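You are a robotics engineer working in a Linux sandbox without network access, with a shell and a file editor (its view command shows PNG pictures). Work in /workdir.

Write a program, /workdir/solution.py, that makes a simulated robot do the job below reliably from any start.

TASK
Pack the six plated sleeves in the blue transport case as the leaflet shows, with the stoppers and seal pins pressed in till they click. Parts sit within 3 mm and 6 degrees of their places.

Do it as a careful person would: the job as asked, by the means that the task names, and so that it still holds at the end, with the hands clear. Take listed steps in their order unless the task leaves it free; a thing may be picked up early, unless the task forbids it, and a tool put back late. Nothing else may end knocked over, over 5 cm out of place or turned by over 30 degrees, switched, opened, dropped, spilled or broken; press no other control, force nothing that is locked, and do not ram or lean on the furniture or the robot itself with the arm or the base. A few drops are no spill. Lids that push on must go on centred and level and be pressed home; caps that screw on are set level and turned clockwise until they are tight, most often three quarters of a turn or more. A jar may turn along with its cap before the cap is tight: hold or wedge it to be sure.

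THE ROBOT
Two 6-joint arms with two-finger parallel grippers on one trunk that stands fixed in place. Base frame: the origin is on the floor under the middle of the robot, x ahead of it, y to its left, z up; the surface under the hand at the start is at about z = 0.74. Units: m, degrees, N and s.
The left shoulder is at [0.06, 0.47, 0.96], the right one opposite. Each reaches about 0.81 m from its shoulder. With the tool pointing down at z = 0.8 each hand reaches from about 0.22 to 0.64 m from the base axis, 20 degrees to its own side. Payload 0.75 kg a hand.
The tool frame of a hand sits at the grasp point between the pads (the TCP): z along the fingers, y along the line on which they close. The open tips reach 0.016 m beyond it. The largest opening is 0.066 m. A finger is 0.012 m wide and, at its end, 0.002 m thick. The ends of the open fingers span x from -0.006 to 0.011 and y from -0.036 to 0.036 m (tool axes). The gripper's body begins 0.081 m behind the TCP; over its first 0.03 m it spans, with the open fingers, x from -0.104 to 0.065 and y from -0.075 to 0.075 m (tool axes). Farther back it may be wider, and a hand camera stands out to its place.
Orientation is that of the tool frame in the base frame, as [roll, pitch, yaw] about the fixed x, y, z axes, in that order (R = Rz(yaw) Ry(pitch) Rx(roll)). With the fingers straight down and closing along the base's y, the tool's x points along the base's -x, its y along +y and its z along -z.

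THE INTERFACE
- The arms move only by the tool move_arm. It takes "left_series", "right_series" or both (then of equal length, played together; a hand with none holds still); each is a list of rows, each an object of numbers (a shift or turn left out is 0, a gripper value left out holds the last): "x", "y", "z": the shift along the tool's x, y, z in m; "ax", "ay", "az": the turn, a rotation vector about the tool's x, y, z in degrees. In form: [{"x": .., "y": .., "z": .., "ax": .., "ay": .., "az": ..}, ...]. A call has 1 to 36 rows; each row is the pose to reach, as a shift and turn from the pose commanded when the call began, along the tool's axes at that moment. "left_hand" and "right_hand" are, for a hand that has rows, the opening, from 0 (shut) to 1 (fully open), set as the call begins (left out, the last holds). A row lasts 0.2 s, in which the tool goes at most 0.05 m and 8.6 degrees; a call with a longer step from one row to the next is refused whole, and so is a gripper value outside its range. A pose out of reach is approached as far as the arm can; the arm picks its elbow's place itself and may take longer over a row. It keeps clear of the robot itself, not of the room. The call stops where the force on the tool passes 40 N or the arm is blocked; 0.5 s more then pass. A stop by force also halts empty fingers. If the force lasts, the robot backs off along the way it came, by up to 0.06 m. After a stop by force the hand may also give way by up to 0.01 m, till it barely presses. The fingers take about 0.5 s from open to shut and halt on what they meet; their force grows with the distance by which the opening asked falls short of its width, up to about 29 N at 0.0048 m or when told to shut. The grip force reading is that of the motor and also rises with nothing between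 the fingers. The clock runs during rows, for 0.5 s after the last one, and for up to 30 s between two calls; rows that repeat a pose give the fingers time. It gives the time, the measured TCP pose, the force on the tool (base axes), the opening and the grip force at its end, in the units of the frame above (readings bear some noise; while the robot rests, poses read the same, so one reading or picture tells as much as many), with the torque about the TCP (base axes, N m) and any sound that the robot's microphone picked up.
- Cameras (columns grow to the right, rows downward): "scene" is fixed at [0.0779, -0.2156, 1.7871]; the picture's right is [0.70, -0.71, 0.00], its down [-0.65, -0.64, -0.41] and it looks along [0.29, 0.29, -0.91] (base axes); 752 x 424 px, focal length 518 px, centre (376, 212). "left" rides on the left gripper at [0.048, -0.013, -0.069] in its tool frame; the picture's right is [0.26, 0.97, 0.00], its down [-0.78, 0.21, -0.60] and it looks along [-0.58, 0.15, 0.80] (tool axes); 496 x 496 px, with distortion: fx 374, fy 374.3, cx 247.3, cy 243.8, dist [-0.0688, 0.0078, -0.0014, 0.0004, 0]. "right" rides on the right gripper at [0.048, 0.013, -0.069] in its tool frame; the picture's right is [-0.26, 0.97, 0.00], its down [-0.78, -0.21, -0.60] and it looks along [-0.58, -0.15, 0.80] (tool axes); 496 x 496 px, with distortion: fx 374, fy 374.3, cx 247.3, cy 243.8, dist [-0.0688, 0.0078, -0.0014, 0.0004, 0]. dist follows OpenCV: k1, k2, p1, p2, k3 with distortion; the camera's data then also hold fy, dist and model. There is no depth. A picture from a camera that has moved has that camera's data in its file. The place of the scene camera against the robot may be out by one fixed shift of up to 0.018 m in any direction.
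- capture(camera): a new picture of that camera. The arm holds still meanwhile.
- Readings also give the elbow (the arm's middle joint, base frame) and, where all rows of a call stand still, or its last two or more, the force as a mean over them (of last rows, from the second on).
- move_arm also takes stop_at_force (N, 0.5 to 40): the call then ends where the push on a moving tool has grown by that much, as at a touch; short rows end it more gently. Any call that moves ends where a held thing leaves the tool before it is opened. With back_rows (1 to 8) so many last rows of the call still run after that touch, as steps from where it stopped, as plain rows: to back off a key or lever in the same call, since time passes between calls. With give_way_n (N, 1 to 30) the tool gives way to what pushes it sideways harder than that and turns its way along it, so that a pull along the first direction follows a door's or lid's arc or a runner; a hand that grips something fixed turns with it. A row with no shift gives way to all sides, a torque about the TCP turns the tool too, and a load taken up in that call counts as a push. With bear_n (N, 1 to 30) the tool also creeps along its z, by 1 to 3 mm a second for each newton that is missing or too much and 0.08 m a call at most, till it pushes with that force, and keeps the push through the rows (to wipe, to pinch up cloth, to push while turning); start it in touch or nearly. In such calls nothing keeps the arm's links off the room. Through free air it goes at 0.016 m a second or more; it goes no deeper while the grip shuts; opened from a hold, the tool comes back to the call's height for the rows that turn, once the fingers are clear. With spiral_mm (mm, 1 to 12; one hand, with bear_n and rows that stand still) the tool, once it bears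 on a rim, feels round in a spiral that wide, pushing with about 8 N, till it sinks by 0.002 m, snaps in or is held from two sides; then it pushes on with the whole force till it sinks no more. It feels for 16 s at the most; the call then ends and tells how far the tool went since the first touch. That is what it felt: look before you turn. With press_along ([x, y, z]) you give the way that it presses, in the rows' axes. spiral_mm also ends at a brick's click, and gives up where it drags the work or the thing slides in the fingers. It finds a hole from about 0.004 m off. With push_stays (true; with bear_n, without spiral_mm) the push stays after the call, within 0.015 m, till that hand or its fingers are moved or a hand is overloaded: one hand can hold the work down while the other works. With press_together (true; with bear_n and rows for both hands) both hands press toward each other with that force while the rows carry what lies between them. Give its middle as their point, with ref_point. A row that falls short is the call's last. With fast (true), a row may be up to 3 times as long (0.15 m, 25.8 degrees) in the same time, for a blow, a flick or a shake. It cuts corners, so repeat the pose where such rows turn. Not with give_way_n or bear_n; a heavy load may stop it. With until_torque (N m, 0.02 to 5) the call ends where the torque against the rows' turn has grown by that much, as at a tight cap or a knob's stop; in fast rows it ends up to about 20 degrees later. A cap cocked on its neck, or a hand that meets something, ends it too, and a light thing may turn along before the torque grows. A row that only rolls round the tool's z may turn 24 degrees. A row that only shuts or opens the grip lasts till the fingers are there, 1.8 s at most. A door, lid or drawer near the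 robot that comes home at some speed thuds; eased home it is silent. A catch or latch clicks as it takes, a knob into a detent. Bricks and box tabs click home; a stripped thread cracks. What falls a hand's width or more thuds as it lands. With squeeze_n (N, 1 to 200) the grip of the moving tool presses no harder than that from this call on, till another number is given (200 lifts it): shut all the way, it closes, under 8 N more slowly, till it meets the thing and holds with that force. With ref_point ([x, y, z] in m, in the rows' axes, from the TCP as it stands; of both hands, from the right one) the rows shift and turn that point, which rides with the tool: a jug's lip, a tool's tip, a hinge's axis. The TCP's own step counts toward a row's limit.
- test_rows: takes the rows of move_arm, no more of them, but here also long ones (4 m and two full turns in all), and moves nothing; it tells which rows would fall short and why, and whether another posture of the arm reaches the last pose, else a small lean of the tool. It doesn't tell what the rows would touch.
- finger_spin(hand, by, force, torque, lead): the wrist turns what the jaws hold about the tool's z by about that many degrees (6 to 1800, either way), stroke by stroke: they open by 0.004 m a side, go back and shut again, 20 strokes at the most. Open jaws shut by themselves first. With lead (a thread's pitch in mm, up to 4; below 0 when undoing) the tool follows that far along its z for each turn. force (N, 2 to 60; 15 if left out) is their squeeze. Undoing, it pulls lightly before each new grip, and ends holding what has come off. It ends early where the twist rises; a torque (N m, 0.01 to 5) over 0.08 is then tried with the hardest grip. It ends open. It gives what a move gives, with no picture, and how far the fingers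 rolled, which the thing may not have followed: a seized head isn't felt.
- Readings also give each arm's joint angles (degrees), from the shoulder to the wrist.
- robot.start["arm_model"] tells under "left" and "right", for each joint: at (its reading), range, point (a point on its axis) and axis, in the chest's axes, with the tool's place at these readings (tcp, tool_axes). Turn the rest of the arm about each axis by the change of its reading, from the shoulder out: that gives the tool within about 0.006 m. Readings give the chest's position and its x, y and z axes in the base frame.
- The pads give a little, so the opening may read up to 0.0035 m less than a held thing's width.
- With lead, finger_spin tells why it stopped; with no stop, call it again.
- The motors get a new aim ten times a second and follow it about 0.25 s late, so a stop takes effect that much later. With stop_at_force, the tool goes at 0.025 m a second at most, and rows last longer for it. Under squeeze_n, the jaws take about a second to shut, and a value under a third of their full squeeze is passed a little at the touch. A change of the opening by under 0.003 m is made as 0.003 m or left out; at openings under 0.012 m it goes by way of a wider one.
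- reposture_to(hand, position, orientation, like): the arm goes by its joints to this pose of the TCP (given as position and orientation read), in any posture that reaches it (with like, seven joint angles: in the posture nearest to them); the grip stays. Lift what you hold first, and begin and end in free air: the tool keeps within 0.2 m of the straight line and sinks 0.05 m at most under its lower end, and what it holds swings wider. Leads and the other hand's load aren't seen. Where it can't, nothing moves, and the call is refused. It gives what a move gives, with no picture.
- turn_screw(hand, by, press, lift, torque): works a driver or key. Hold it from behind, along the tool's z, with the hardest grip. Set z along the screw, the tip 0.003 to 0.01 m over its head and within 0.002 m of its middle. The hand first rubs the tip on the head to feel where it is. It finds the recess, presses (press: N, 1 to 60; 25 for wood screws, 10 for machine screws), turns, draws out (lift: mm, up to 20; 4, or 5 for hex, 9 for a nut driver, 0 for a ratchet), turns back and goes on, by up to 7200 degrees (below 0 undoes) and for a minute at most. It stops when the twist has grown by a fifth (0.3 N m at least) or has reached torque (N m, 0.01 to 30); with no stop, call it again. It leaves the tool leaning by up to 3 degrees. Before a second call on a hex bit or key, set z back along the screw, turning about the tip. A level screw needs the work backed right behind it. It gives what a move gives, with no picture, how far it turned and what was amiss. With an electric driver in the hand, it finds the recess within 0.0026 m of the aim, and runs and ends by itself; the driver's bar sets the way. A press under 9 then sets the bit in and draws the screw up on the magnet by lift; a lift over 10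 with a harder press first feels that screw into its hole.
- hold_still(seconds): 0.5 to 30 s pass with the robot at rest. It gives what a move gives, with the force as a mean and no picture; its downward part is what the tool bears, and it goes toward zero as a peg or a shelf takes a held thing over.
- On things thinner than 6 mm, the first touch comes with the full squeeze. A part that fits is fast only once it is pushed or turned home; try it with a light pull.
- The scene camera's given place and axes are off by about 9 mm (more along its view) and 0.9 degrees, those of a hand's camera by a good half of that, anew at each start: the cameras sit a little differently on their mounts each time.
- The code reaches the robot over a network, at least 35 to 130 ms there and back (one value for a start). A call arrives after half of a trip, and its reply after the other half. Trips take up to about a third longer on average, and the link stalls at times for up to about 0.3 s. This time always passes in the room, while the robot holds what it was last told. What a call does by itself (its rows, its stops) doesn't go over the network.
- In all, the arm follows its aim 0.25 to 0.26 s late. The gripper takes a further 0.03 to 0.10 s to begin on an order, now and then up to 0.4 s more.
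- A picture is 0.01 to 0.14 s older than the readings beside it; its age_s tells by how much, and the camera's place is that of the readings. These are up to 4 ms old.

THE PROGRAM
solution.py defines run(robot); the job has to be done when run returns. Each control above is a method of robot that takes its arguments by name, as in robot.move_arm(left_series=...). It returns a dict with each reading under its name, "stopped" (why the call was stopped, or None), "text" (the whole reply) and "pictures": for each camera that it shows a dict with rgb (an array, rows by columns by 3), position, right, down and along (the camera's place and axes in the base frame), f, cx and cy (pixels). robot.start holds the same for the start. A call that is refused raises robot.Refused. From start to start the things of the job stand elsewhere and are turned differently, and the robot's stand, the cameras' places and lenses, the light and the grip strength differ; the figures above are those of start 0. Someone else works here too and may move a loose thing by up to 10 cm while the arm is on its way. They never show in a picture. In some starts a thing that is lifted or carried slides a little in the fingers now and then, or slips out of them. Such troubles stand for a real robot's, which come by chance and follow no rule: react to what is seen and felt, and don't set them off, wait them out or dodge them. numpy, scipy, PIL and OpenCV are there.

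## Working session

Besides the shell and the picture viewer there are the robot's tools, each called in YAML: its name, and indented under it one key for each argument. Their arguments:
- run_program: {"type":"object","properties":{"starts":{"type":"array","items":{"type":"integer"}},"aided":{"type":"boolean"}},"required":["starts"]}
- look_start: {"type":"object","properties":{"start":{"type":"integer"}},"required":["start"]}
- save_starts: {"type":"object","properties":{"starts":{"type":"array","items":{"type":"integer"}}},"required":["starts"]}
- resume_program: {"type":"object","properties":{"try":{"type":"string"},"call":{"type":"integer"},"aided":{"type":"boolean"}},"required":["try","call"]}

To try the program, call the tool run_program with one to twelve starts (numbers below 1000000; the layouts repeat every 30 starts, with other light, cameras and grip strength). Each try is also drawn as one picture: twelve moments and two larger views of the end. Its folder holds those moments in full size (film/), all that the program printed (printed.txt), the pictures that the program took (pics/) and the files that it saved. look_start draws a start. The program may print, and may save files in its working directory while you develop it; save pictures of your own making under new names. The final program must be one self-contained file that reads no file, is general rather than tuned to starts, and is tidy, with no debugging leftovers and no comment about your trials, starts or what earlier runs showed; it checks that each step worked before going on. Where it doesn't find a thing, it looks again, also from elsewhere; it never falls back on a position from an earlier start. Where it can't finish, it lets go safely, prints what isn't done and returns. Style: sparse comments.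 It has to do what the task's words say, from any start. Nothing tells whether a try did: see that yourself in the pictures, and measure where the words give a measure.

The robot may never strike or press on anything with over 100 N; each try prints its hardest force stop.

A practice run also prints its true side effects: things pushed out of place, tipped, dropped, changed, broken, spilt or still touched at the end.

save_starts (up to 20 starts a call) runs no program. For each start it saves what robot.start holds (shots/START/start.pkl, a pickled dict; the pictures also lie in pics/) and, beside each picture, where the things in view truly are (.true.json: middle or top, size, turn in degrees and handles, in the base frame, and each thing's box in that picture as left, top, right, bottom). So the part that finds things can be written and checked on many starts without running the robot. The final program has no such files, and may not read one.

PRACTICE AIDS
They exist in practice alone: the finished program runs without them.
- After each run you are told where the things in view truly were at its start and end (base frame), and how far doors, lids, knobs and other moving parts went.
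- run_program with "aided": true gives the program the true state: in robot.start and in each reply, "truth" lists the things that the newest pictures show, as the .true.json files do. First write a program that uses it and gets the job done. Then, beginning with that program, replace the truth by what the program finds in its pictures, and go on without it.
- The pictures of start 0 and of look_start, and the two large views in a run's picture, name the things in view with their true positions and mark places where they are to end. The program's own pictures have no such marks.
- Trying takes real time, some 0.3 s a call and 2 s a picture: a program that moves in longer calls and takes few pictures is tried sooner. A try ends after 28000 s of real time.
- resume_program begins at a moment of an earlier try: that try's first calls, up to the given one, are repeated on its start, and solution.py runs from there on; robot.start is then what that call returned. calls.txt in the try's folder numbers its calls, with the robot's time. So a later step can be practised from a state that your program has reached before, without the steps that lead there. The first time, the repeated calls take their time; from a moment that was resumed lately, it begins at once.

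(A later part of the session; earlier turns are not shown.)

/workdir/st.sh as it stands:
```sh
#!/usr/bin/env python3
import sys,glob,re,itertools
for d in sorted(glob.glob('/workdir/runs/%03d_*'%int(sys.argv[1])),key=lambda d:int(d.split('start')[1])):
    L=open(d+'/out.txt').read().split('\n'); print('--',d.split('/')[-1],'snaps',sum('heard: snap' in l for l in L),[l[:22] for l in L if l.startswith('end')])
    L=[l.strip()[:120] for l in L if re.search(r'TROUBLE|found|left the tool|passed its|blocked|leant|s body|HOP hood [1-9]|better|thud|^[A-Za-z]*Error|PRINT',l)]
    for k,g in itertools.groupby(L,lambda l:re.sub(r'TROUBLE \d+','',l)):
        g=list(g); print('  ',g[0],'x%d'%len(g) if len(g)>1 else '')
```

run_program:
  starts: [107,108,109,110,111,112,132,133]

```text
start 107: the program ran to its end; ended at 1620 s after 882 calls; force stops 0; side effects: none; picture: runs/042_start107/film.png
truly, at the start (base frame, m): transport case middle [0.564, -0.037, 0.76], turned -51.0 degrees; long divider middle [0.588, 0.221, 0.765], turned -64.0 degrees; short divider middle [0.525, 0.191, 0.765], turned -64.0 degrees; short divider middle [0.556, 0.206, 0.765], turned -64.0 degrees; plated sleeve middle [0.305, 0.372, 0.769], turned -103.0 degrees; plated sleeve middle [0.464, 0.336, 0.769], turned -50.0 degrees; plated sleeve middle [0.411, 0.143, 0.769], turned 80.0 degrees; plated sleeve middle [0.317, 0.184, 0.769], turned 33.0 degrees; plated sleeve middle [0.402, 0.205, 0.769], turned 114.0 degrees; plated sleeve middle [0.384, 0.298, 0.769], turned 112.0 degrees; clear hood middle [0.602, -0.331, 0.784], turned 171.0 degrees; green stopper middle [0.511, -0.197, 0.753], turned -152.0 degrees; green stopper middle [0.419, -0.06, 0.753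], turned 98.0 degrees; green stopper middle [0.429, -0.278, 0.753], turned -1.0 degrees; green stopper middle [0.319, -0.344, 0.753], turned 65.0 degrees; green stopper middle [0.287, 0.012, 0.753], turned 86.0 degrees
truly, at the end (base frame, m): transport case middle [0.462, 0.039, 0.76], turned -89.0 degrees; long divider middle [0.462, 0.039, 0.761], turned -89.0 degrees; short divider middle [0.461, 0.062, 0.761], turned 1.0 degrees; short divider middle [0.463, 0.016, 0.761], turned 1.0 degrees; plated sleeve middle [0.485, 0.039, 0.773], turned 176.0 degrees; plated sleeve middle [0.439, 0.038, 0.773], turned -93.0 degrees; plated sleeve middle [0.484, 0.083, 0.773], turned 81.0 degrees; plated sleeve middle [0.44, -0.007, 0.773], turned -15.0 degrees; plated sleeve middle [0.439, 0.083, 0.773], turned 110.0 degrees; plated sleeve middle [0.485, -0.005, 0.773], turned 31.0 degrees; clear hood middle [0.463, 0.04, 0.804], turned -89.0 degrees; green stopper middle [0.44, -0.007, 0.805], turned -146.0 degrees; green stopper middle [0.485, -0.005, 0.805], turned 76.0 degrees; green stopper middle [0.439, 0.038, 0.805], turned -37.0 degrees; green stopper middle [0.484, 0.083, 0.805], turned -39.0 degrees; green stopper middle [0.439, 0.083, 0.805], turned 145.0 degrees
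The case is packed and sealed.

start 108: the program ran to its end; ended at 1557 s after 823 calls; force stops 0; side effects: none; picture: runs/042_start108/film.png
truly, at the start (base frame, m): transport case middle [0.471, 0.046, 0.76], turned -89.0 degrees; long divider middle [0.616, 0.322, 0.765], turned -82.0 degrees; short divider middle [0.546, 0.312, 0.765], turned -82.0 degrees; short divider middle [0.581, 0.317, 0.765], turned -82.0 degrees; plated sleeve middle [0.372, 0.159, 0.769], turned 162.0 degrees; plated sleeve middle [0.475, 0.268, 0.769], turned -104.0 degrees; plated sleeve middle [0.361, 0.235, 0.769], turned 40.0 degrees; plated sleeve middle [0.77, 0.259, 0.769], turned 4.0 degrees; plated sleeve middle [0.353, 0.299, 0.769], turned 170.0 degrees; plated sleeve middle [0.478, 0.204, 0.769], turned 22.0 degrees; clear hood middle [0.586, -0.257, 0.784], turned -84.0 degrees; green stopper middle [0.408, -0.231, 0.753], turned -92.0 degrees; green stopper middle [0.624, 0.092, 0.753], turned -90.0 degrees; green stopper middle [0.32, -0.098, 0.753], turned 103.0 degrees; green stopper middle [0.414, -0.176, 0.753], turned 172.0 degrees; green stopper middle [0.298, 0.075, 0.753], turned 160.0 degrees
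truly, at the end (base frame, m): transport case middle [0.475, 0.043, 0.76], turned -88.0 degrees; long divider middle [0.475, 0.043, 0.761], turned -88.0 degrees; short divider middle [0.474, 0.065, 0.761], turned 2.0 degrees; short divider middle [0.476, 0.02, 0.761], turned 2.0 degrees; plated sleeve middle [0.451, 0.088, 0.773], turned 161.0 degrees; plated sleeve middle [0.452, 0.044, 0.773], turned -136.0 degrees; plated sleeve middle [0.453, -0.002, 0.773], turned 70.0 degrees; plated sleeve middle [0.497, 0.044, 0.773], turned -86.0 degrees; plated sleeve middle [0.498, -0.002, 0.773], turned -107.0 degrees; plated sleeve middle [0.496, 0.089, 0.773], turned 26.0 degrees; clear hood middle [0.475, 0.043, 0.804], turned -89.0 degrees; green stopper middle [0.497, 0.044, 0.805], turned -131.0 degrees; green stopper middle [0.452, 0.044, 0.805], turned 131.0 degrees; green stopper middle [0.453, -0.002, 0.805], turned -138.0 degrees; green stopper middle [0.451, 0.088, 0.805], turned 131.0 degrees; green stopper middle [0.496, 0.089, 0.805], turned -87.0 degrees
The case is packed and sealed.

start 109: the program ran to its end; ended at 1672 s after 902 calls; force stops 0; side effects: none; picture: runs/042_start109/film.png
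truly, at the start (base frame, m): transport case middle [0.503, -0.025, 0.76], turned -93.0 degrees; long divider middle [0.614, 0.238, 0.765], turned -94.0 degrees; short divider middle [0.544, 0.243, 0.765], turned -94.0 degrees; short divider middle [0.579, 0.241, 0.765], turned -94.0 degrees; plated sleeve middle [0.357, 0.223, 0.769], turned -28.0 degrees; plated sleeve middle [0.465, 0.142, 0.769], turned -158.0 degrees; plated sleeve middle [0.373, 0.14, 0.769], turned 51.0 degrees; plated sleeve middle [0.456, 0.222, 0.769], turned 95.0 degrees; plated sleeve middle [0.598, 0.093, 0.769], turned -83.0 degrees; plated sleeve middle [0.689, 0.263, 0.769], turned 129.0 degrees; clear hood middle [0.48, -0.298, 0.784], turned 68.0 degrees; green stopper middle [0.599, -0.105, 0.753], turned -22.0 degrees; green stopper middle [0.357, -0.115, 0.753], turned 46.0 degrees; green stopper middle [0.351, -0.172, 0.753], turned 11.0 degrees; green stopper middle [0.406, 0.054, 0.753], turned 70.0 degrees; green stopper middle [0.618, -0.006, 0.753], turned -43.0 degrees
truly, at the end (base frame, m): transport case middle [0.468, 0.015, 0.76], turned -122.0 degrees; long divider middle [0.467, 0.015, 0.761], turned -122.0 degrees; short divider middle [0.479, 0.034, 0.761], turned -31.0 degrees; short divider middle [0.456, -0.004, 0.761], turned -32.0 degrees; plated sleeve middle [0.463, -0.036, 0.773], turned 73.0 degrees; plated sleeve middle [0.472, 0.065, 0.773], turned -165.0 degrees; plated sleeve middle [0.448, 0.025, 0.773], turned 30.0 degrees; plated sleeve middle [0.425, -0.013, 0.773], turned 98.0 degrees; plated sleeve middle [0.487, 0.002, 0.773], turned -99.0 degrees; plated sleeve middle [0.51, 0.042, 0.773], turned 91.0 degrees; clear hood middle [0.467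, 0.016, 0.804], turned 58.0 degrees; green stopper middle [0.448, 0.025, 0.805], turned -9.0 degrees; green stopper middle [0.425, -0.013, 0.805], turned 33.0 degrees; green stopper middle [0.463, -0.036, 0.805], turned -22.0 degrees; green stopper middle [0.472, 0.065, 0.805], turned 52.0 degrees; green stopper middle [0.51, 0.042, 0.805], turned -27.0 degrees
The case is packed and sealed.

start 110: the program ran to its end; ended at 1630 s after 894 calls; force stops 0; side effects: none; picture: runs/042_start110/film.png
truly, at the start (base frame, m): transport case middle [0.522, 0.009, 0.76], turned -86.0 degrees; long divider middle [0.636, 0.292, 0.765], turned -70.0 degrees; short divider middle [0.57, 0.268, 0.765], turned -70.0 degrees; short divider middle [0.603, 0.28, 0.765], turned -70.0 degrees; plated sleeve middle [0.461, 0.351, 0.769], turned 50.0 degrees; plated sleeve middle [0.622, 0.119, 0.769], turned 9.0 degrees; plated sleeve middle [0.372, 0.303, 0.769], turned 126.0 degrees; plated sleeve middle [0.287, 0.165, 0.769], turned -44.0 degrees; plated sleeve middle [0.474, 0.484, 0.769], turned 135.0 degrees; plated sleeve middle [0.405, 0.187, 0.769], turned -26.0 degrees; clear hood middle [0.575, -0.323, 0.784], turned 7.0 degrees; green stopper middle [0.552, -0.203, 0.753], turned 127.0 degrees; green stopper middle [0.417, -0.201, 0.753], turned 138.0 degrees; green stopper middle [0.296, -0.187, 0.753], turned 70.0 degrees; green stopper middle [0.299, -0.103, 0.753], turned 60.0 degrees; green stopper middle [0.417, -0.118, 0.753], turned 115.0 degrees
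truly, at the end (base frame, m): transport case middle [0.482, 0.09, 0.76], turned -90.0 degrees; long divider middle [0.482, 0.09, 0.761], turned -90.0 degrees; short divider middle [0.482, 0.112, 0.761], turned 0.0 degrees; short divider middle [0.482, 0.067, 0.761], turned 0.0 degrees; plated sleeve middle [0.459, 0.134, 0.773], turned 32.0 degrees; plated sleeve middle [0.504, 0.046, 0.773], turned 46.0 degrees; plated sleeve middle [0.504, 0.091, 0.773], turned 146.0 degrees; plated sleeve middle [0.458, 0.045, 0.773], turned -42.0 degrees; plated sleeve middle [0.459, 0.09, 0.773], turned 84.0 degrees; plated sleeve middle [0.504, 0.135, 0.773], turned -20.0 degrees; clear hood middle [0.482, 0.091, 0.804], turned 90.0 degrees; green stopper middle [0.458, 0.045, 0.805], turned -177.0 degrees; green stopper middle [0.459, 0.09, 0.805], turned -99.0 degrees; green stopper middle [0.504, 0.135, 0.805], turned 137.0 degrees; green stopper middle [0.504, 0.091, 0.805], turned 107.0 degrees; green stopper middle [0.504, 0.046, 0.805], turned 39.0 degrees
The case is packed and sealed.

start 111: the program ran to its end; ended at 1755 s after 909 calls; force stops 0; side effects: none; picture: runs/042_start111/film.png
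truly, at the start (base frame, m): transport case middle [0.5, 0.03, 0.76], turned -90.0 degrees; long divider middle [0.572, 0.342, 0.765], turned -69.0 degrees; short divider middle [0.507, 0.317, 0.765], turned -69.0 degrees; short divider middle [0.539, 0.33, 0.765], turned -69.0 degrees; plated sleeve middle [0.367, 0.17, 0.769], turned 88.0 degrees; plated sleeve middle [0.426, 0.273, 0.769], turned 53.0 degrees; plated sleeve middle [0.461, 0.2, 0.769], turned 50.0 degrees; plated sleeve middle [0.312, -0.08, 0.769], turned 41.0 degrees; plated sleeve middle [0.407, 0.059, 0.769], turned -130.0 degrees; plated sleeve middle [0.749, 0.323, 0.769], turned -73.0 degrees; clear hood middle [0.653, -0.302, 0.784], turned 151.0 degrees; green stopper middle [0.404, -0.056, 0.753], turned 172.0 degrees; green stopper middle [0.607, -0.062, 0.753], turned 177.0 degrees; green stopper middle [0.392, -0.127, 0.753], turned -51.0 degrees; green stopper middle [0.307, 0.22, 0.753], turned 57.0 degrees; green stopper middle [0.65, -0.131, 0.753], turned -128.0 degrees
truly, at the end (base frame, m): transport case middle [0.506, 0.026, 0.76], turned -89.0 degrees; long divider middle [0.505, 0.026, 0.761], turned -89.0 degrees; short divider middle [0.506, 0.004, 0.761], turned 1.0 degrees; short divider middle [0.505, 0.049, 0.761], turned 1.0 degrees; plated sleeve middle [0.484, -0.019, 0.773], turned 33.0 degrees; plated sleeve middle [0.528, 0.027, 0.773], turned 73.0 degrees; plated sleeve middle [0.482, 0.027, 0.773], turned 13.0 degrees; plated sleeve middle [0.528, 0.071, 0.773], turned 80.0 degrees; plated sleeve middle [0.482, 0.071, 0.773], turned -118.0 degrees; plated sleeve middle [0.53, -0.018, 0.773], turned -158.0 degrees; clear hood middle [0.506, 0.027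, 0.804], turned -89.0 degrees; green stopper middle [0.482, 0.071, 0.805], turned -166.0 degrees; green stopper middle [0.528, 0.027, 0.805], turned 176.0 degrees; green stopper middle [0.53, -0.018, 0.805], turned -138.0 degrees; green stopper middle [0.482, 0.027, 0.805], turned 120.0 degrees; green stopper middle [0.528, 0.071, 0.805], turned -82.0 degrees
The case is packed and sealed.

start 112: the program ran to its end; ended at 1613 s after 892 calls; force stops 0; side effects: none; picture: runs/042_start112/film.png
truly, at the start (base frame, m): transport case middle [0.514, 0.075, 0.76], turned -4.0 degrees; long divider middle [0.601, 0.378, 0.765], turned -68.0 degrees; short divider middle [0.536, 0.351, 0.765], turned -68.0 degrees; short divider middle [0.568, 0.364, 0.765], turned -68.0 degrees; plated sleeve middle [0.616, 0.204, 0.769], turned 65.0 degrees; plated sleeve middle [0.302, 0.398, 0.769], turned 122.0 degrees; plated sleeve middle [0.305, 0.329, 0.769], turned 51.0 degrees; plated sleeve middle [0.451, 0.315, 0.769], turned -94.0 degrees; plated sleeve middle [0.414, 0.251, 0.769], turned -112.0 degrees; plated sleeve middle [0.51, 0.206, 0.769], turned -48.0 degrees; clear hood middle [0.528, -0.199, 0.784], turned -90.0 degrees; green stopper middle [0.436, -0.237, 0.753], turned -37.0 degrees; green stopper middle [0.285, 0.024, 0.753], turned -63.0 degrees; green stopper middle [0.345, -0.158, 0.753], turned -114.0 degrees; green stopper middle [0.31, -0.106, 0.753], turned 7.0 degrees; green stopper middle [0.403, 0.187, 0.753], turned -173.0 degrees
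truly, at the end (base frame, m): transport case middle [0.471, 0.099, 0.76], turned -73.0 degrees; long divider middle [0.472, 0.099, 0.761], turned -73.0 degrees; short divider middle [0.478, 0.078, 0.761], turned 17.0 degrees; short divider middle [0.465, 0.121, 0.761], turned 17.0 degrees; plated sleeve middle [0.508, 0.062, 0.773], turned 44.0 degrees; plated sleeve middle [0.463, 0.049, 0.773], turned 169.0 degrees; plated sleeve middle [0.493, 0.106, 0.773], turned 56.0 degrees; plated sleeve middle [0.438, 0.135, 0.773], turned -109.0 degrees; plated sleeve middle [0.451, 0.093, 0.773], turned -121.0 degrees; plated sleeve middle [0.481, 0.148, 0.773], turned 9.0 degrees; clear hood middle [0.472, 0.099, 0.804], turned -73.0 degrees; green stopper middle [0.493, 0.106, 0.805], turned 37.0 degrees; green stopper middle [0.481, 0.148, 0.805], turned 16.0 degrees; green stopper middle [0.451, 0.093, 0.805], turned 151.0 degrees; green stopper middle [0.463, 0.049, 0.805], turned 50.0 degrees; green stopper middle [0.438, 0.135, 0.805], turned -178.0 degrees
The case is packed and sealed.

start 132: the program ran to its end; ended at 1975 s after 1037 calls; force stops 0; side effects: none; picture: runs/042_start132/film.png
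truly, at the start (base frame, m): transport case middle [0.5, 0.13, 0.76], turned -90.0 degrees; long divider middle [0.583, 0.408, 0.765], turned -97.0 degrees; short divider middle [0.513, 0.417, 0.765], turned -97.0 degrees; short divider middle [0.548, 0.412, 0.765], turned -97.0 degrees; plated sleeve middle [0.356, 0.306, 0.769], turned -178.0 degrees; plated sleeve middle [0.742, 0.372, 0.769], turned -179.0 degrees; plated sleeve middle [0.352, 0.231, 0.769], turned 66.0 degrees; plated sleeve middle [0.343, 0.553, 0.769], turned -149.0 degrees; plated sleeve middle [0.411, -0.055, 0.769], turned 77.0 degrees; plated sleeve middle [0.585, 0.255, 0.769], turned 97.0 degrees; clear hood middle [0.554, -0.141, 0.784], turned -101.0 degrees; green stopper middle [0.616, 0.107, 0.753], turned -81.0 degrees; green stopper middle [0.431, -0.153, 0.753], turned -167.0 degrees; green stopper middle [0.334, -0.089, 0.753], turned 109.0 degrees; green stopper middle [0.301, 0.053, 0.753], turned -79.0 degrees; green stopper middle [0.367, -0.174, 0.753], turned -52.0 degrees
truly, at the end (base frame, m): transport case middle [0.466, 0.161, 0.76], turned -73.0 degrees; long divider middle [0.466, 0.161, 0.761], turned -73.0 degrees; short divider middle [0.473, 0.14, 0.761], turned -163.0 degrees; short divider middle [0.459, 0.183, 0.761], turned -163.0 degrees; plated sleeve middle [0.457, 0.112, 0.773], turned 164.0 degrees; plated sleeve middle [0.488, 0.169, 0.773], turned 90.0 degrees; plated sleeve middle [0.445, 0.154, 0.773], turned 125.0 degrees; plated sleeve middle [0.474, 0.211, 0.773], turned 161.0 degrees; plated sleeve middle [0.431, 0.197, 0.773], turned 105.0 degrees; plated sleeve middle [0.499, 0.125, 0.773], turned 112.0 degrees; clear hood middle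 [0.466, 0.161, 0.804], turned -72.0 degrees; green stopper middle [0.457, 0.112, 0.805], turned -63.0 degrees; green stopper middle [0.445, 0.154, 0.805], turned -123.0 degrees; green stopper middle [0.499, 0.125, 0.805], turned 142.0 degrees; green stopper middle [0.431, 0.197, 0.805], turned -68.0 degrees; green stopper middle [0.488, 0.169, 0.805], turned -16.0 degrees
The case is packed and sealed.

start 133: the program ran to its end; ended at 1732 s after 907 calls; force stops 0; side effects: none; picture: runs/042_start133/film.png
truly, at the start (base frame, m): transport case middle [0.531, 0.008, 0.76], turned -169.0 degrees; long divider middle [0.586, 0.297, 0.765], turned -89.0 degrees; short divider middle [0.516, 0.296, 0.765], turned -89.0 degrees; short divider middle [0.551, 0.296, 0.765], turned -89.0 degrees; plated sleeve middle [0.318, 0.184, 0.769], turned 45.0 degrees; plated sleeve middle [0.29, 0.005, 0.769], turned 175.0 degrees; plated sleeve middle [0.679, 0.285, 0.769], turned 80.0 degrees; plated sleeve middle [0.369, -0.071, 0.769], turned 121.0 degrees; plated sleeve middle [0.437, 0.352, 0.769], turned -96.0 degrees; plated sleeve middle [0.442, 0.196, 0.769], turned 102.0 degrees; clear hood middle [0.534, -0.199, 0.784], turned -50.0 degrees; green stopper middle [0.302, -0.087, 0.753], turned 17.0 degrees; green stopper middle [0.314, -0.178, 0.753], turned -2.0 degrees; green stopper middle [0.576, -0.394, 0.753], turned -155.0 degrees; green stopper middle [0.266, -0.178, 0.753], turned -179.0 degrees; green stopper middle [0.415, -0.378, 0.753], turned 156.0 degrees
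truly, at the end (base frame, m): transport case middle [0.425, 0.079, 0.76], turned 106.0 degrees; long divider middle [0.425, 0.079, 0.761], turned -74.0 degrees; short divider middle [0.419, 0.101, 0.761], turned 16.0 degrees; short divider middle [0.431, 0.057, 0.761], turned 16.0 degrees; plated sleeve middle [0.415, 0.03, 0.773], turned 34.0 degrees; plated sleeve middle [0.403, 0.072, 0.773], turned -167.0 degrees; plated sleeve middle [0.459, 0.042, 0.773], turned -178.0 degrees; plated sleeve middle [0.435, 0.128, 0.773], turned -101.0 degrees; plated sleeve middle [0.392, 0.115, 0.773], turned 93.0 degrees; clear hood middle [0.425, 0.08, 0.804], turned 106.0 degrees; green stopper middle [0.459, 0.042, 0.805], turned 58.0 degrees; green stopper middle [0.403, 0.072, 0.805], turned -91.0 degrees; green stopper middle [0.415, 0.03, 0.805], turned -139.0 degrees; green stopper middle [0.446, 0.085, 0.805], turned 64.0 degrees; green stopper middle [0.392, 0.115, 0.805], turned 94.0 degrees; green stopper middle [0.435, 0.128, 0.805], turned -168.0 degrees
The case is packed and sealed.
```

```bash
cd /workdir && ./st.sh 42 | grep -v better | head -100; cat prod.sh
```

```text
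-- 042_start107 snaps 8 ['end real 2000 cpu 47 [']
   TROUBLE 294 lost sight of the sleeve 
   HOP hood 1 -0.4 
   PRINT The case is packed and sealed. 
-- 042_start108 snaps 8 ['end real 1884 cpu 49 [']
   TROUBLE 398 lost sight of the sleeve 
   PRINT The case is packed and sealed. 
-- 042_start109 snaps 8 ['end real 1943 cpu 53 [']
   PRINT The case is packed and sealed. 
-- 042_start110 snaps 8 ['end real 1933 cpu 55 [']
   TROUBLE 255 the short divider does not slide in 
   PRINT The case is packed and sealed. 
-- 042_start111 snaps 8 ['end real 2165 cpu 56 [']
   PRINT The case is packed and sealed. 
-- 042_start112 snaps 8 ['end real 1882 cpu 57 [']
   PRINT The case is packed and sealed. 
-- 042_start132 snaps 8 ['end real 2471 cpu 66 [']
   TROUBLE 939 the seal pin does not click in 
   PRINT The case is packed and sealed. 
-- 042_start133 snaps 8 ['end real 2024 cpu 53 [']
   PRINT The case is packed and sealed. 
#!/bin/bash
cd /workdir/src; cat [a-z]_*.py | grep -vE '^\s*(dbg|mark|truth)\(' > ../solution.py
cd ..; python3 -m py_compile solution.py && wc -l solution.py && grep -nE 'dbg|truth|mark\(|\bpr\(|\.n\b' solution.py; python3 -m pyflakes solution.py 2>&1 | head; md5sum solution.py
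```

```bash
cd /workdir && cp -r src old/src_042 && ./prod.sh && sed -n 1,420p solution.py
```

```text
2014 solution.py
python3.13: No module named pyflakes
2427cef3b5b04aa94da8292d87bde077  solution.py
"""Packs the plated sleeves into the transport case, step by step as the leaflet shows."""
import functools
import heapq

import cv2
import numpy as np
from scipy.optimize import least_squares
from scipy.spatial import ConvexHull
from scipy.spatial.transform import Rotation

TABLE = 0.74
MM = 0.001
norm = np.linalg.norm


class Trouble(Exception):
    """A step could not be done."""


class Stuck(Trouble):
    """No grasp leads on from how things stand."""


class Missing(Trouble):
    """A search of the whole table was in vain."""


class Lost(Trouble):
    """A part is not where it was thought to be."""

    def __init__(self, part, dropped=False):
        super().__init__(f'the {part.shape.name} slipped from the hand' if dropped else f'lost sight of the {part.shape.name}')
        self.part, self.dropped = part, dropped


# ---------------------------------------------------------------- geometry

def pose(R=np.eye(3), p=(0, 0, 0)):
    R, p = np.asarray(R, float), np.asarray(p, float)
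    T = np.zeros(np.broadcast_shapes(R.shape[:-2], p.shape[:-1]) + (4, 4))
    T[..., :3, :3], T[..., :3, 3], T[..., 3, 3] = R, p, 1
    return T


def shift(x=0, y=0, z=0):
    return pose(p=np.stack(np.broadcast_arrays(x, y, z), -1))


def turn(axis, degrees):
    a = np.radians(degrees)
    i, j = {'x': (1, 2), 'y': (2, 0), 'z': (0, 1)}[axis]
    T = np.tile(np.eye(4), np.shape(a) + (1, 1))
    T[..., i, i] = T[..., j, j] = np.cos(a)
    T[..., j, i], T[..., i, j] = np.sin(a), -np.sin(a)
    return T


def inv(T):
    R = np.swapaxes(T[..., :3, :3], -1, -2)
    return pose(R, -(R @ T[..., :3, 3:])[..., 0])


def apply(T, X):
    X = np.asarray(X, float)
    if X.ndim == 1:
        return T[..., :3, :3] @ X + T[..., :3, 3]
    return X @ np.swapaxes(T[..., :3, :3], -1, -2) + T[..., None, :3, 3]


def twist(x):
    x = np.asarray(x, float)
    return pose(Rotation.from_rotvec(x[..., 3:]).as_matrix(), x[..., :3])


def untwist(T):
    return np.concatenate([T[..., :3, 3], Rotation.from_matrix(T[..., :3, :3]).as_rotvec()], -1)


def spread(mm, degrees):
    """Covariance of a pose from its standard deviations."""
    return np.diag(np.r_[np.broadcast_to(mm, 3) * MM, np.radians(np.broadcast_to(degrees, 3))] ** 2)


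def about(point, degrees):
    """A turn round the vertical through a point."""
    return pose(p=point) @ turn('z', degrees) @ pose(p=-np.asarray(point))


def on_table(x, y, yaw=0, z=0):
    return shift(x, y, TABLE + z) @ turn('z', yaw)


def yaw_of(T):
    return np.degrees(np.arctan2(T[..., 1, 0], T[..., 0, 0]))


def lean_of(T):
    return np.degrees(np.arccos(np.clip(T[..., 2, 2], -1, 1)))


def wrap(degrees, period=360):
    return (degrees + period / 2) % period - period / 2


def grid(*axes):
    return [a.ravel() for a in np.meshgrid(*axes, indexing='ij')]


def aim(azimuth, tilt):
    """Tool pointing down, then swung by tilt towards azimuth, its camera behind."""
    return turn('z', azimuth) @ turn('y', 180 - np.asarray(tilt, float))


# ---------------------------------------------------------------- arms

LIMITS = np.array([[-170, 170], [-60, 70], [20, 160], [-105, 105], [7, 122], [-170, 170]], float)
STIFFNESS = np.array([1.5, 4.0, 4.0, 0.86, 1.6, 0.4])
FRICTION = np.array([0.11, 0.69, 0.28, 0.07, 0.07, 0.03])
OPENING, SHUT, STRETCHED = 0.066, 0.0008, 50


class Arm:
    """Kinematics, calibration and friction-compensated motion of one arm."""

    def __init__(self, robot, side):
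        self.robot, self.side = robot, side
        self.sign = 1 if side == 'left' else -1
        model = robot.start['arm_model'][side]
        points = np.array(model['point'])
        self.shoulder = points[1] + robot.start['chest position']
        upper = points[3] - points[1]
        self.upper = norm(upper)
        self.crank = np.degrees(np.arctan2(norm(upper[:2]), upper[2])) - model['at'][1]
        self.fore, self.hand = norm(points[5] - points[3]), norm(points[5] - model['tcp'])
        self.note(robot.start)
        self.mount = inv(self.fk(self.q)) @ camera_pose(robot.start['pictures'][side])
        self.calibrate(np.zeros(21))
        self.lag = np.array([-FRICTION, FRICTION])
        self.load, self.grasp, self.choice = None, None, None
        self.woods, self.parked, self.snaps = [], False, 0
        self.command, self.in_step = self.q + self.droop(self.q), False

    def calibrate(self, x):
        self.calibration, self.offset, self.flex = x, x[:6], x[18:]
        self.flange = twist(x[6:12])
        self.base = shift(*self.shoulder) @ twist(x[12:18]) @ shift(*-self.shoulder)

    def frames(self, q):
        q = np.moveaxis(np.asarray(q, float), -1, 0)
        f1 = shift(*self.shoulder) @ turn('z', q[0])
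        f2 = f1 @ turn('y', q[1] + self.crank)
        f3 = f2 @ shift(z=self.upper) @ turn('y', q[2] - self.crank - 90)
        f4 = f3 @ shift(self.fore) @ turn('x', q[3])
        f5 = f4 @ turn('y', q[4])
        return f1, f2, f3, f4, f5, f5 @ turn('x', q[5]) @ shift(self.hand) @ turn('y', 90)

    def fk(self, q):
        return self.frames(q)[5]

    def ik(self, T):
        w = T[..., :3, 3] - self.hand * T[..., :3, 2] - self.shoulder
        r, d = norm(w[..., :2], axis=-1), norm(w, axis=-1)
        a, b = self.upper, self.fore
        bend = np.arccos(np.clip((d * d - a * a - b * b) / (2 * a * b), -1, 1))
        rise = np.arctan2(r, w[..., 2]) - np.arctan2(b * np.sin(bend), a + b * np.cos(bend))
        q1, q2, q3 = np.degrees([np.arctan2(w[..., 1], w[..., 0]), rise, bend])
        q2, q3 = q2 - self.crank, q3 + self.crank
        W = inv(turn('z', q1) @ turn('y', q2 + q3 - 90)) @ T @ turn('y', -90)
        wrist = np.degrees([np.arctan2(W[..., 1, 0], -W[..., 2, 0]), np.arccos(np.clip(W[..., 0, 0], -1, 1)),
                            np.arctan2(W[..., 0, 1], W[..., 0, 2])])
        return np.stack([q1, q2, q3, *wrist], -1)

    def sag(self, q):
        error = np.zeros(np.shape(q)) + self.offset
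        pitch = np.radians(np.cumsum(np.asarray(q)[..., [1, 2, 4]], -1))
        error[..., [1, 2, 4]] += self.flex * (np.sin(pitch) - [0.5, 0.9, 0.2])
        return error

    def tool(self, q=None):
        q = self.q if q is None else q
        return self.base @ self.fk(q + self.sag(q)) @ self.flange

    def joints(self, T):
        q = self.ik(inv(self.base) @ T @ inv(self.flange))
        return q - self.sag(q - self.offset)

    def climb(self, T, heights):
        """Joint angles up from a pose, drawn towards the shoulder where the arm would stretch too far."""
        T, full = shift(z=heights) @ T, self.upper + self.fore
        wrist = T[:, :3, 3] - self.hand * T[:, :3, 2] - self.shoulder
        span = np.clip(norm(wrist[0]), 0.955 * full, 0.996 * full)
        excess = np.maximum(1 - np.sqrt(np.maximum(span ** 2 - wrist[:, 2] ** 2, 0)) / norm(wrist[:, :2], axis=1), 0)
        return np.clip(self.joints(shift(-wrist[:, 0] * excess, -wrist[:, 1] * excess) @ T), *LIMITS.T)

    def jacobian(self, q, point):
        """Motion of a point of the tool, in m and rad per rad."""
        frames = self.frames(q)
        axes = np.array([f[:3, k] for f, k in zip(frames, (2, 1, 1, 0, 1, 2))])
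        at = apply(frames[5], point)
        return np.vstack([np.cross(axes, at - np.array([f[:3, 3] for f in frames])).T, axes.T])

    @staticmethod
    def slack(q):
        return np.minimum(q - LIMITS[:, 0], LIMITS[:, 1] - q).min(-1)

    def headroom(self, T):
        """How far the wrist keeps off the robot's own stand."""
        wrist = apply(T, [0, 0, -self.hand])
        return wrist[..., 2] - 0.915 + np.maximum(wrist[..., 0] - 0.19, 0)

    def note(self, reply):
        get = lambda name: reply[f'{self.side}_{name}']
        R = Rotation.from_euler('xyz', get('orientation'), degrees=True).as_matrix()
        self.q = self.ik(pose(R, get('position')))
        self.width, self.force, self.reading = get('grip_width'), np.array(get('ft_force')), list(get('joint angles'))
        self.cramped = any(words in reply.get('text', '') for words in ('leant on', "robot's body"))

    def droop(self, q):
        """The lead that the joints need to bear the arm and its load."""
        weight = self.load.shape.weight if self.load else 0
        own = np.array([0, -0.41 - 1.2 * np.sin(np.radians(q[1] + self.crank)), -0.44, 0, -0.09, -0.12])
        return own + weight * self.jacobian(q, (0, 0, 0))[2] / STIFFNESS

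    def sync(self):
        """Gives the controller an absolute aim, so that its relative rows are known exactly."""
        T = self.fk(self.command)
        try:
            reply = self.robot.reposture_to(hand=self.side, position=T[:3, 3].tolist(), like=self.reading,
                                            orientation=Rotation.from_matrix(T[:3, :3]).as_euler('xyz', degrees=True).tolist())
        except self.robot.Refused:
            return
        self.note(reply)
        self.in_step = not reply['stopped']

    def send(self, commands, width=None, **options):
        """Plays commanded joint angles as rows; tells whether all of them ran."""
        rows, last = [], self.command
        for q in commands:
            fine = self.fk(np.linspace(last, q, 9))
            step = 8 * norm(untwist(inv(fine[:-1]) @ fine[1:]).reshape(8, 2, 3), axis=2).max(0)
            # In a stretched arm, the friction of a quick shoulder reads as a blow.
            pace = [12, 0.5 if min(q[2], last[2]) < STRETCHED - 1 else 12, 12, 12, 12, 12]
            n = int(max(step[0] / 0.046, np.degrees(step[1]) / 8, max(abs(q - last) / pace))) + 1
            rows += list(np.linspace(last, q, n + 1)[1:])
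            last = q
        if width is not None:
            options[f'{self.side}_hand'] = float(np.clip(width / OPENING, 0, 1))
        while rows:
            steps = untwist(inv(self.fk(self.command)) @ self.fk(rows[:36]))
            steps[:, 3:] = np.degrees(steps[:, 3:])
            n = max(1, int(np.cumprod(norm(steps[:, 3:], axis=1) < 150).sum()))
            series = [dict(zip(('x', 'y', 'z', 'ax', 'ay', 'az'), s.tolist())) for s in steps[:n]]
            reply = self.robot.move_arm(**{f'{self.side}_series': series}, **options)
            self.note(reply)
            self.snaps += 'snap' in reply['text']
            self.command, rows = rows[n - 1], rows[n:]
            short = reply['stopped'] or 'out of reach' in reply['text']
            if short:
                self.command, self.in_step = self.q if reply['stopped'] else self.q + self.droop(self.q), False
            if self.load and (self.width < SHUT or 'left the tool' in reply['text']):
                part, self.load = self.load, None
                part.pose = self.tool() @ self.grasp
                raise Lost(part, dropped=True)
            if short:
                return False
        return True

    def follow(self, path, learn=True, wiggle=True, **options):
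        """Runs through joint angles, leading each joint by its friction lag."""
        before, last, lead = self.q, self.q, self.command - self.q - self.droop(self.q)
        commands, way = [], np.zeros(6)
        for q in path:
            moves = abs(q - last) > 0.03
            way = np.where(moves, np.sign(q - last), way)
            lead = np.where(moves, np.where(way > 0, self.lag[1], self.lag[0]), lead)
            last = np.where(moves, q, last)
            commands.append(last + lead + self.droop(last))
        # A slight roll before the end makes the controller take even the smallest step.
        done = self.send(commands[:-1] + [commands[-1] + [0, 0, 0, 0, 0, 1.2 * wiggle]] + commands[-1:] * 2, **options)
        if done and learn:
            miss = np.where(way != 0, last - self.q, 0)
            slid = (way * (self.q - before) > 0.08) | (abs(last - before) > 1) | (way * miss > 0)
            self.lag += np.clip(miss * slid, -0.5, 0.5) * np.where([way < 0, way > 0], 0.4, 0.15)
        return done

    def nudge(self, q, **options):
        done = self.follow([q], **options)
        if self.cramped:
            raise Stuck(f'the {self.side} arm has no room')
        return done

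    def line(self, T, step=0.012, **options):
        """Straight move of the tool."""
        here = self.tool()
        d = untwist(inv(here) @ T)
        n = int(max(norm(d[:3]) / step, np.degrees(norm(d[3:])) / (step * 200))) + 1
        return self.follow(self.joints(here @ twist(np.outer(ease(n), d))), **options)

    def settle(self, T, point, mm=(0.45, 0.45, 1.2), degrees=0.8, tries=10):
        """Nudges the joints till a point of the tool and its turn are where T has them."""
        scale = np.r_[np.array(mm) * MM, np.radians(np.broadcast_to(degrees, 3))]
        for k in range(tries):
            here = self.tool()
            error = np.r_[apply(T, point) - apply(here, point), untwist(T @ inv(here))[3:]] / scale
            if abs(error).max() < 1 + 0.12 * k:
                break
            J = self.jacobian(self.q, point) * np.radians(1) / scale[:, None]
            cost = np.array([8, 12, 8, 1, 1, 1.]) ** 2 / max(1, abs(error).max() / 2) ** 2
            dq = np.linalg.solve(J.T @ J + np.diag(cost), J.T @ error)
            idle = abs(dq) < [0.05, 0.08, 0.06, 0.04, 0.04, 0.1]
            dq = np.linalg.solve(J.T @ J + np.diag(cost + idle * 1e6), J.T @ error)
            if not self.nudge(self.q + dq):
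                break

    def height(self, T, point):
        return (apply(self.tool(), point) - apply(T, point))[2]

    def lower(self, T, point, step=0.004, force=5.5):
        """Comes down on a pose by short steps, so that any touch is light; gives the height left."""
        left, stalls, trim = self.height(T, point), 0, np.zeros(6)
        while left > MM and stalls < (1 if self.force[2] > force else 4):
            wanted = min(step, left)
            q = self.joints(shift(z=left - wanted) @ T)
            self.nudge(q + trim, learn=False, wiggle=False)
            trim += 0.45 * (q - self.q)
            left, before = self.height(T, point), left
            stalls = stalls + 1 if before - left < 0.25 * wanted else 0
        return left

    def press(self, point, depth):
        """Pushes a point of the tool straight down, harder step by step, till something snaps."""
        start, trim = self.tool(), np.zeros(6)
        for force in np.arange(4, 36, 3):
            moved = apply(self.tool(), point) - apply(start, point)
            on_rim = force > 14 and depth + moved[2] > 0.015
            if self.snaps or on_rim or norm(moved[:2]) > 0.004 or moved[2] < -depth:
                break
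            wanted = self.joints(shift(z=moved[2]) @ start)
            trim += 0.7 * (wanted - self.q)
            load = -force * self.jacobian(self.q, point)[2] / STIFFNESS
            lead = self.droop(self.q) + self.lag.mean(0) + np.clip(load * 4, -1, 1) * (self.lag[1] - self.lag[0]) / 2
            if not self.send([np.clip(wanted + lead + load + trim, *LIMITS.T)] * 2):
                break
        self.send(np.linspace(self.command, self.q + self.droop(self.q) + self.lag.mean(0), 5)[1:])

    def grip(self, width, **options):
        return self.send([self.command] * 2, width, **options)


def folded(path, elbow):
    """A path that goes on to bend a stretched arm; shoulder and elbow never turn against each other, as their friction would read as a blow."""
    bend = elbow - path[-1, 2]
    for way in ([0, -0.67, 0, 0, 0.67, 0], [0, 0.15, 1, 0, -1.15, 0]) if bend > 2 else ():
        path = np.vstack([path, path[-1] + np.outer(ease(int(bend / 2.5) + 1), way) * bend])
    return np.clip(path, *LIMITS.T)


def ease(n):
    """n or a few more fractions that rise gently from 0 to 1."""
    if n < 3:
        return np.arange(1, n + 1) / n
    speed = np.cumsum(np.r_[0.35, 0.7, np.ones(n - 1), 0.7, 0.35, 0.12])
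    return speed / speed[-1]


def camera_pose(picture):
    axes = np.array([picture['right'], picture['down'], picture['along']]).T
    return pose(Rotation.from_matrix(axes).as_matrix(), picture['position'])



# ---------------------------------------------------------------- shapes (given in mm)

def box(x, y, z):
    """Corners of a box; a single number is a half-width."""
    return np.array(grid(*[(-a, a) if np.isscalar(a) else a for a in (x, y, z)]), float).T


def lathe(*profile, sides=40):
    a = (np.arange(sides) + 0.5) * 2 * np.pi / sides
    return np.vstack([np.c_[r * np.cos(a), r * np.sin(a), np.full(sides, z)] for r, z in profile])


def rounded(x, y, z, radius):
    ball = lathe(*[(radius * np.cos(a), radius * np.sin(a)) for a in np.radians((-75, -45, -15, 15, 45, 75))], sides=12)
    return np.where(ball > 0, [x, y, z[1]], [-x, -y, z[0]]) + ball - radius * np.sign(ball)


def mirrored(solid, axis):
    return [solid, solid * np.where(np.arange(3) == axis, -1, 1)]


class Shape:
    """Convex solids: those that show the shape's colour, and plain ones that only hide and collide."""

    def __init__(self, name, colour, solids, plain=(), weight=0):
        self.name, self.colour, self.weight = name, colour, weight
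        self.solids, self.plain = [s * MM for s in solids], [s * MM for s in plain]
        self.planes = [np.unique(ConvexHull(s).equations.round(6), axis=0) for s in self.solids + self.plain]
        self.corners = np.vstack(self.solids + self.plain)
        self.centre = (self.corners.min(0) + self.corners.max(0)) / 2
        self.radius = norm(self.corners - self.centre, axis=1).max()
        self.rests, self.falls, self.perches = [], [], []


class Part:
    """A thing at a place: on its own in the base frame, or packed and then in the frame of its holder."""

    patches, failures, merit, makeshift = None, 0, 0, None

    def __init__(self, shape, place, holder=None):
        self.shape, self.place, self.holder = shape, place, holder

    @property
    def grips(self):
        return self.makeshift or GRIPS[self.shape]

    @property
    def pose(self):
        return self.holder.pose @ self.place if self.holder else self.place
```

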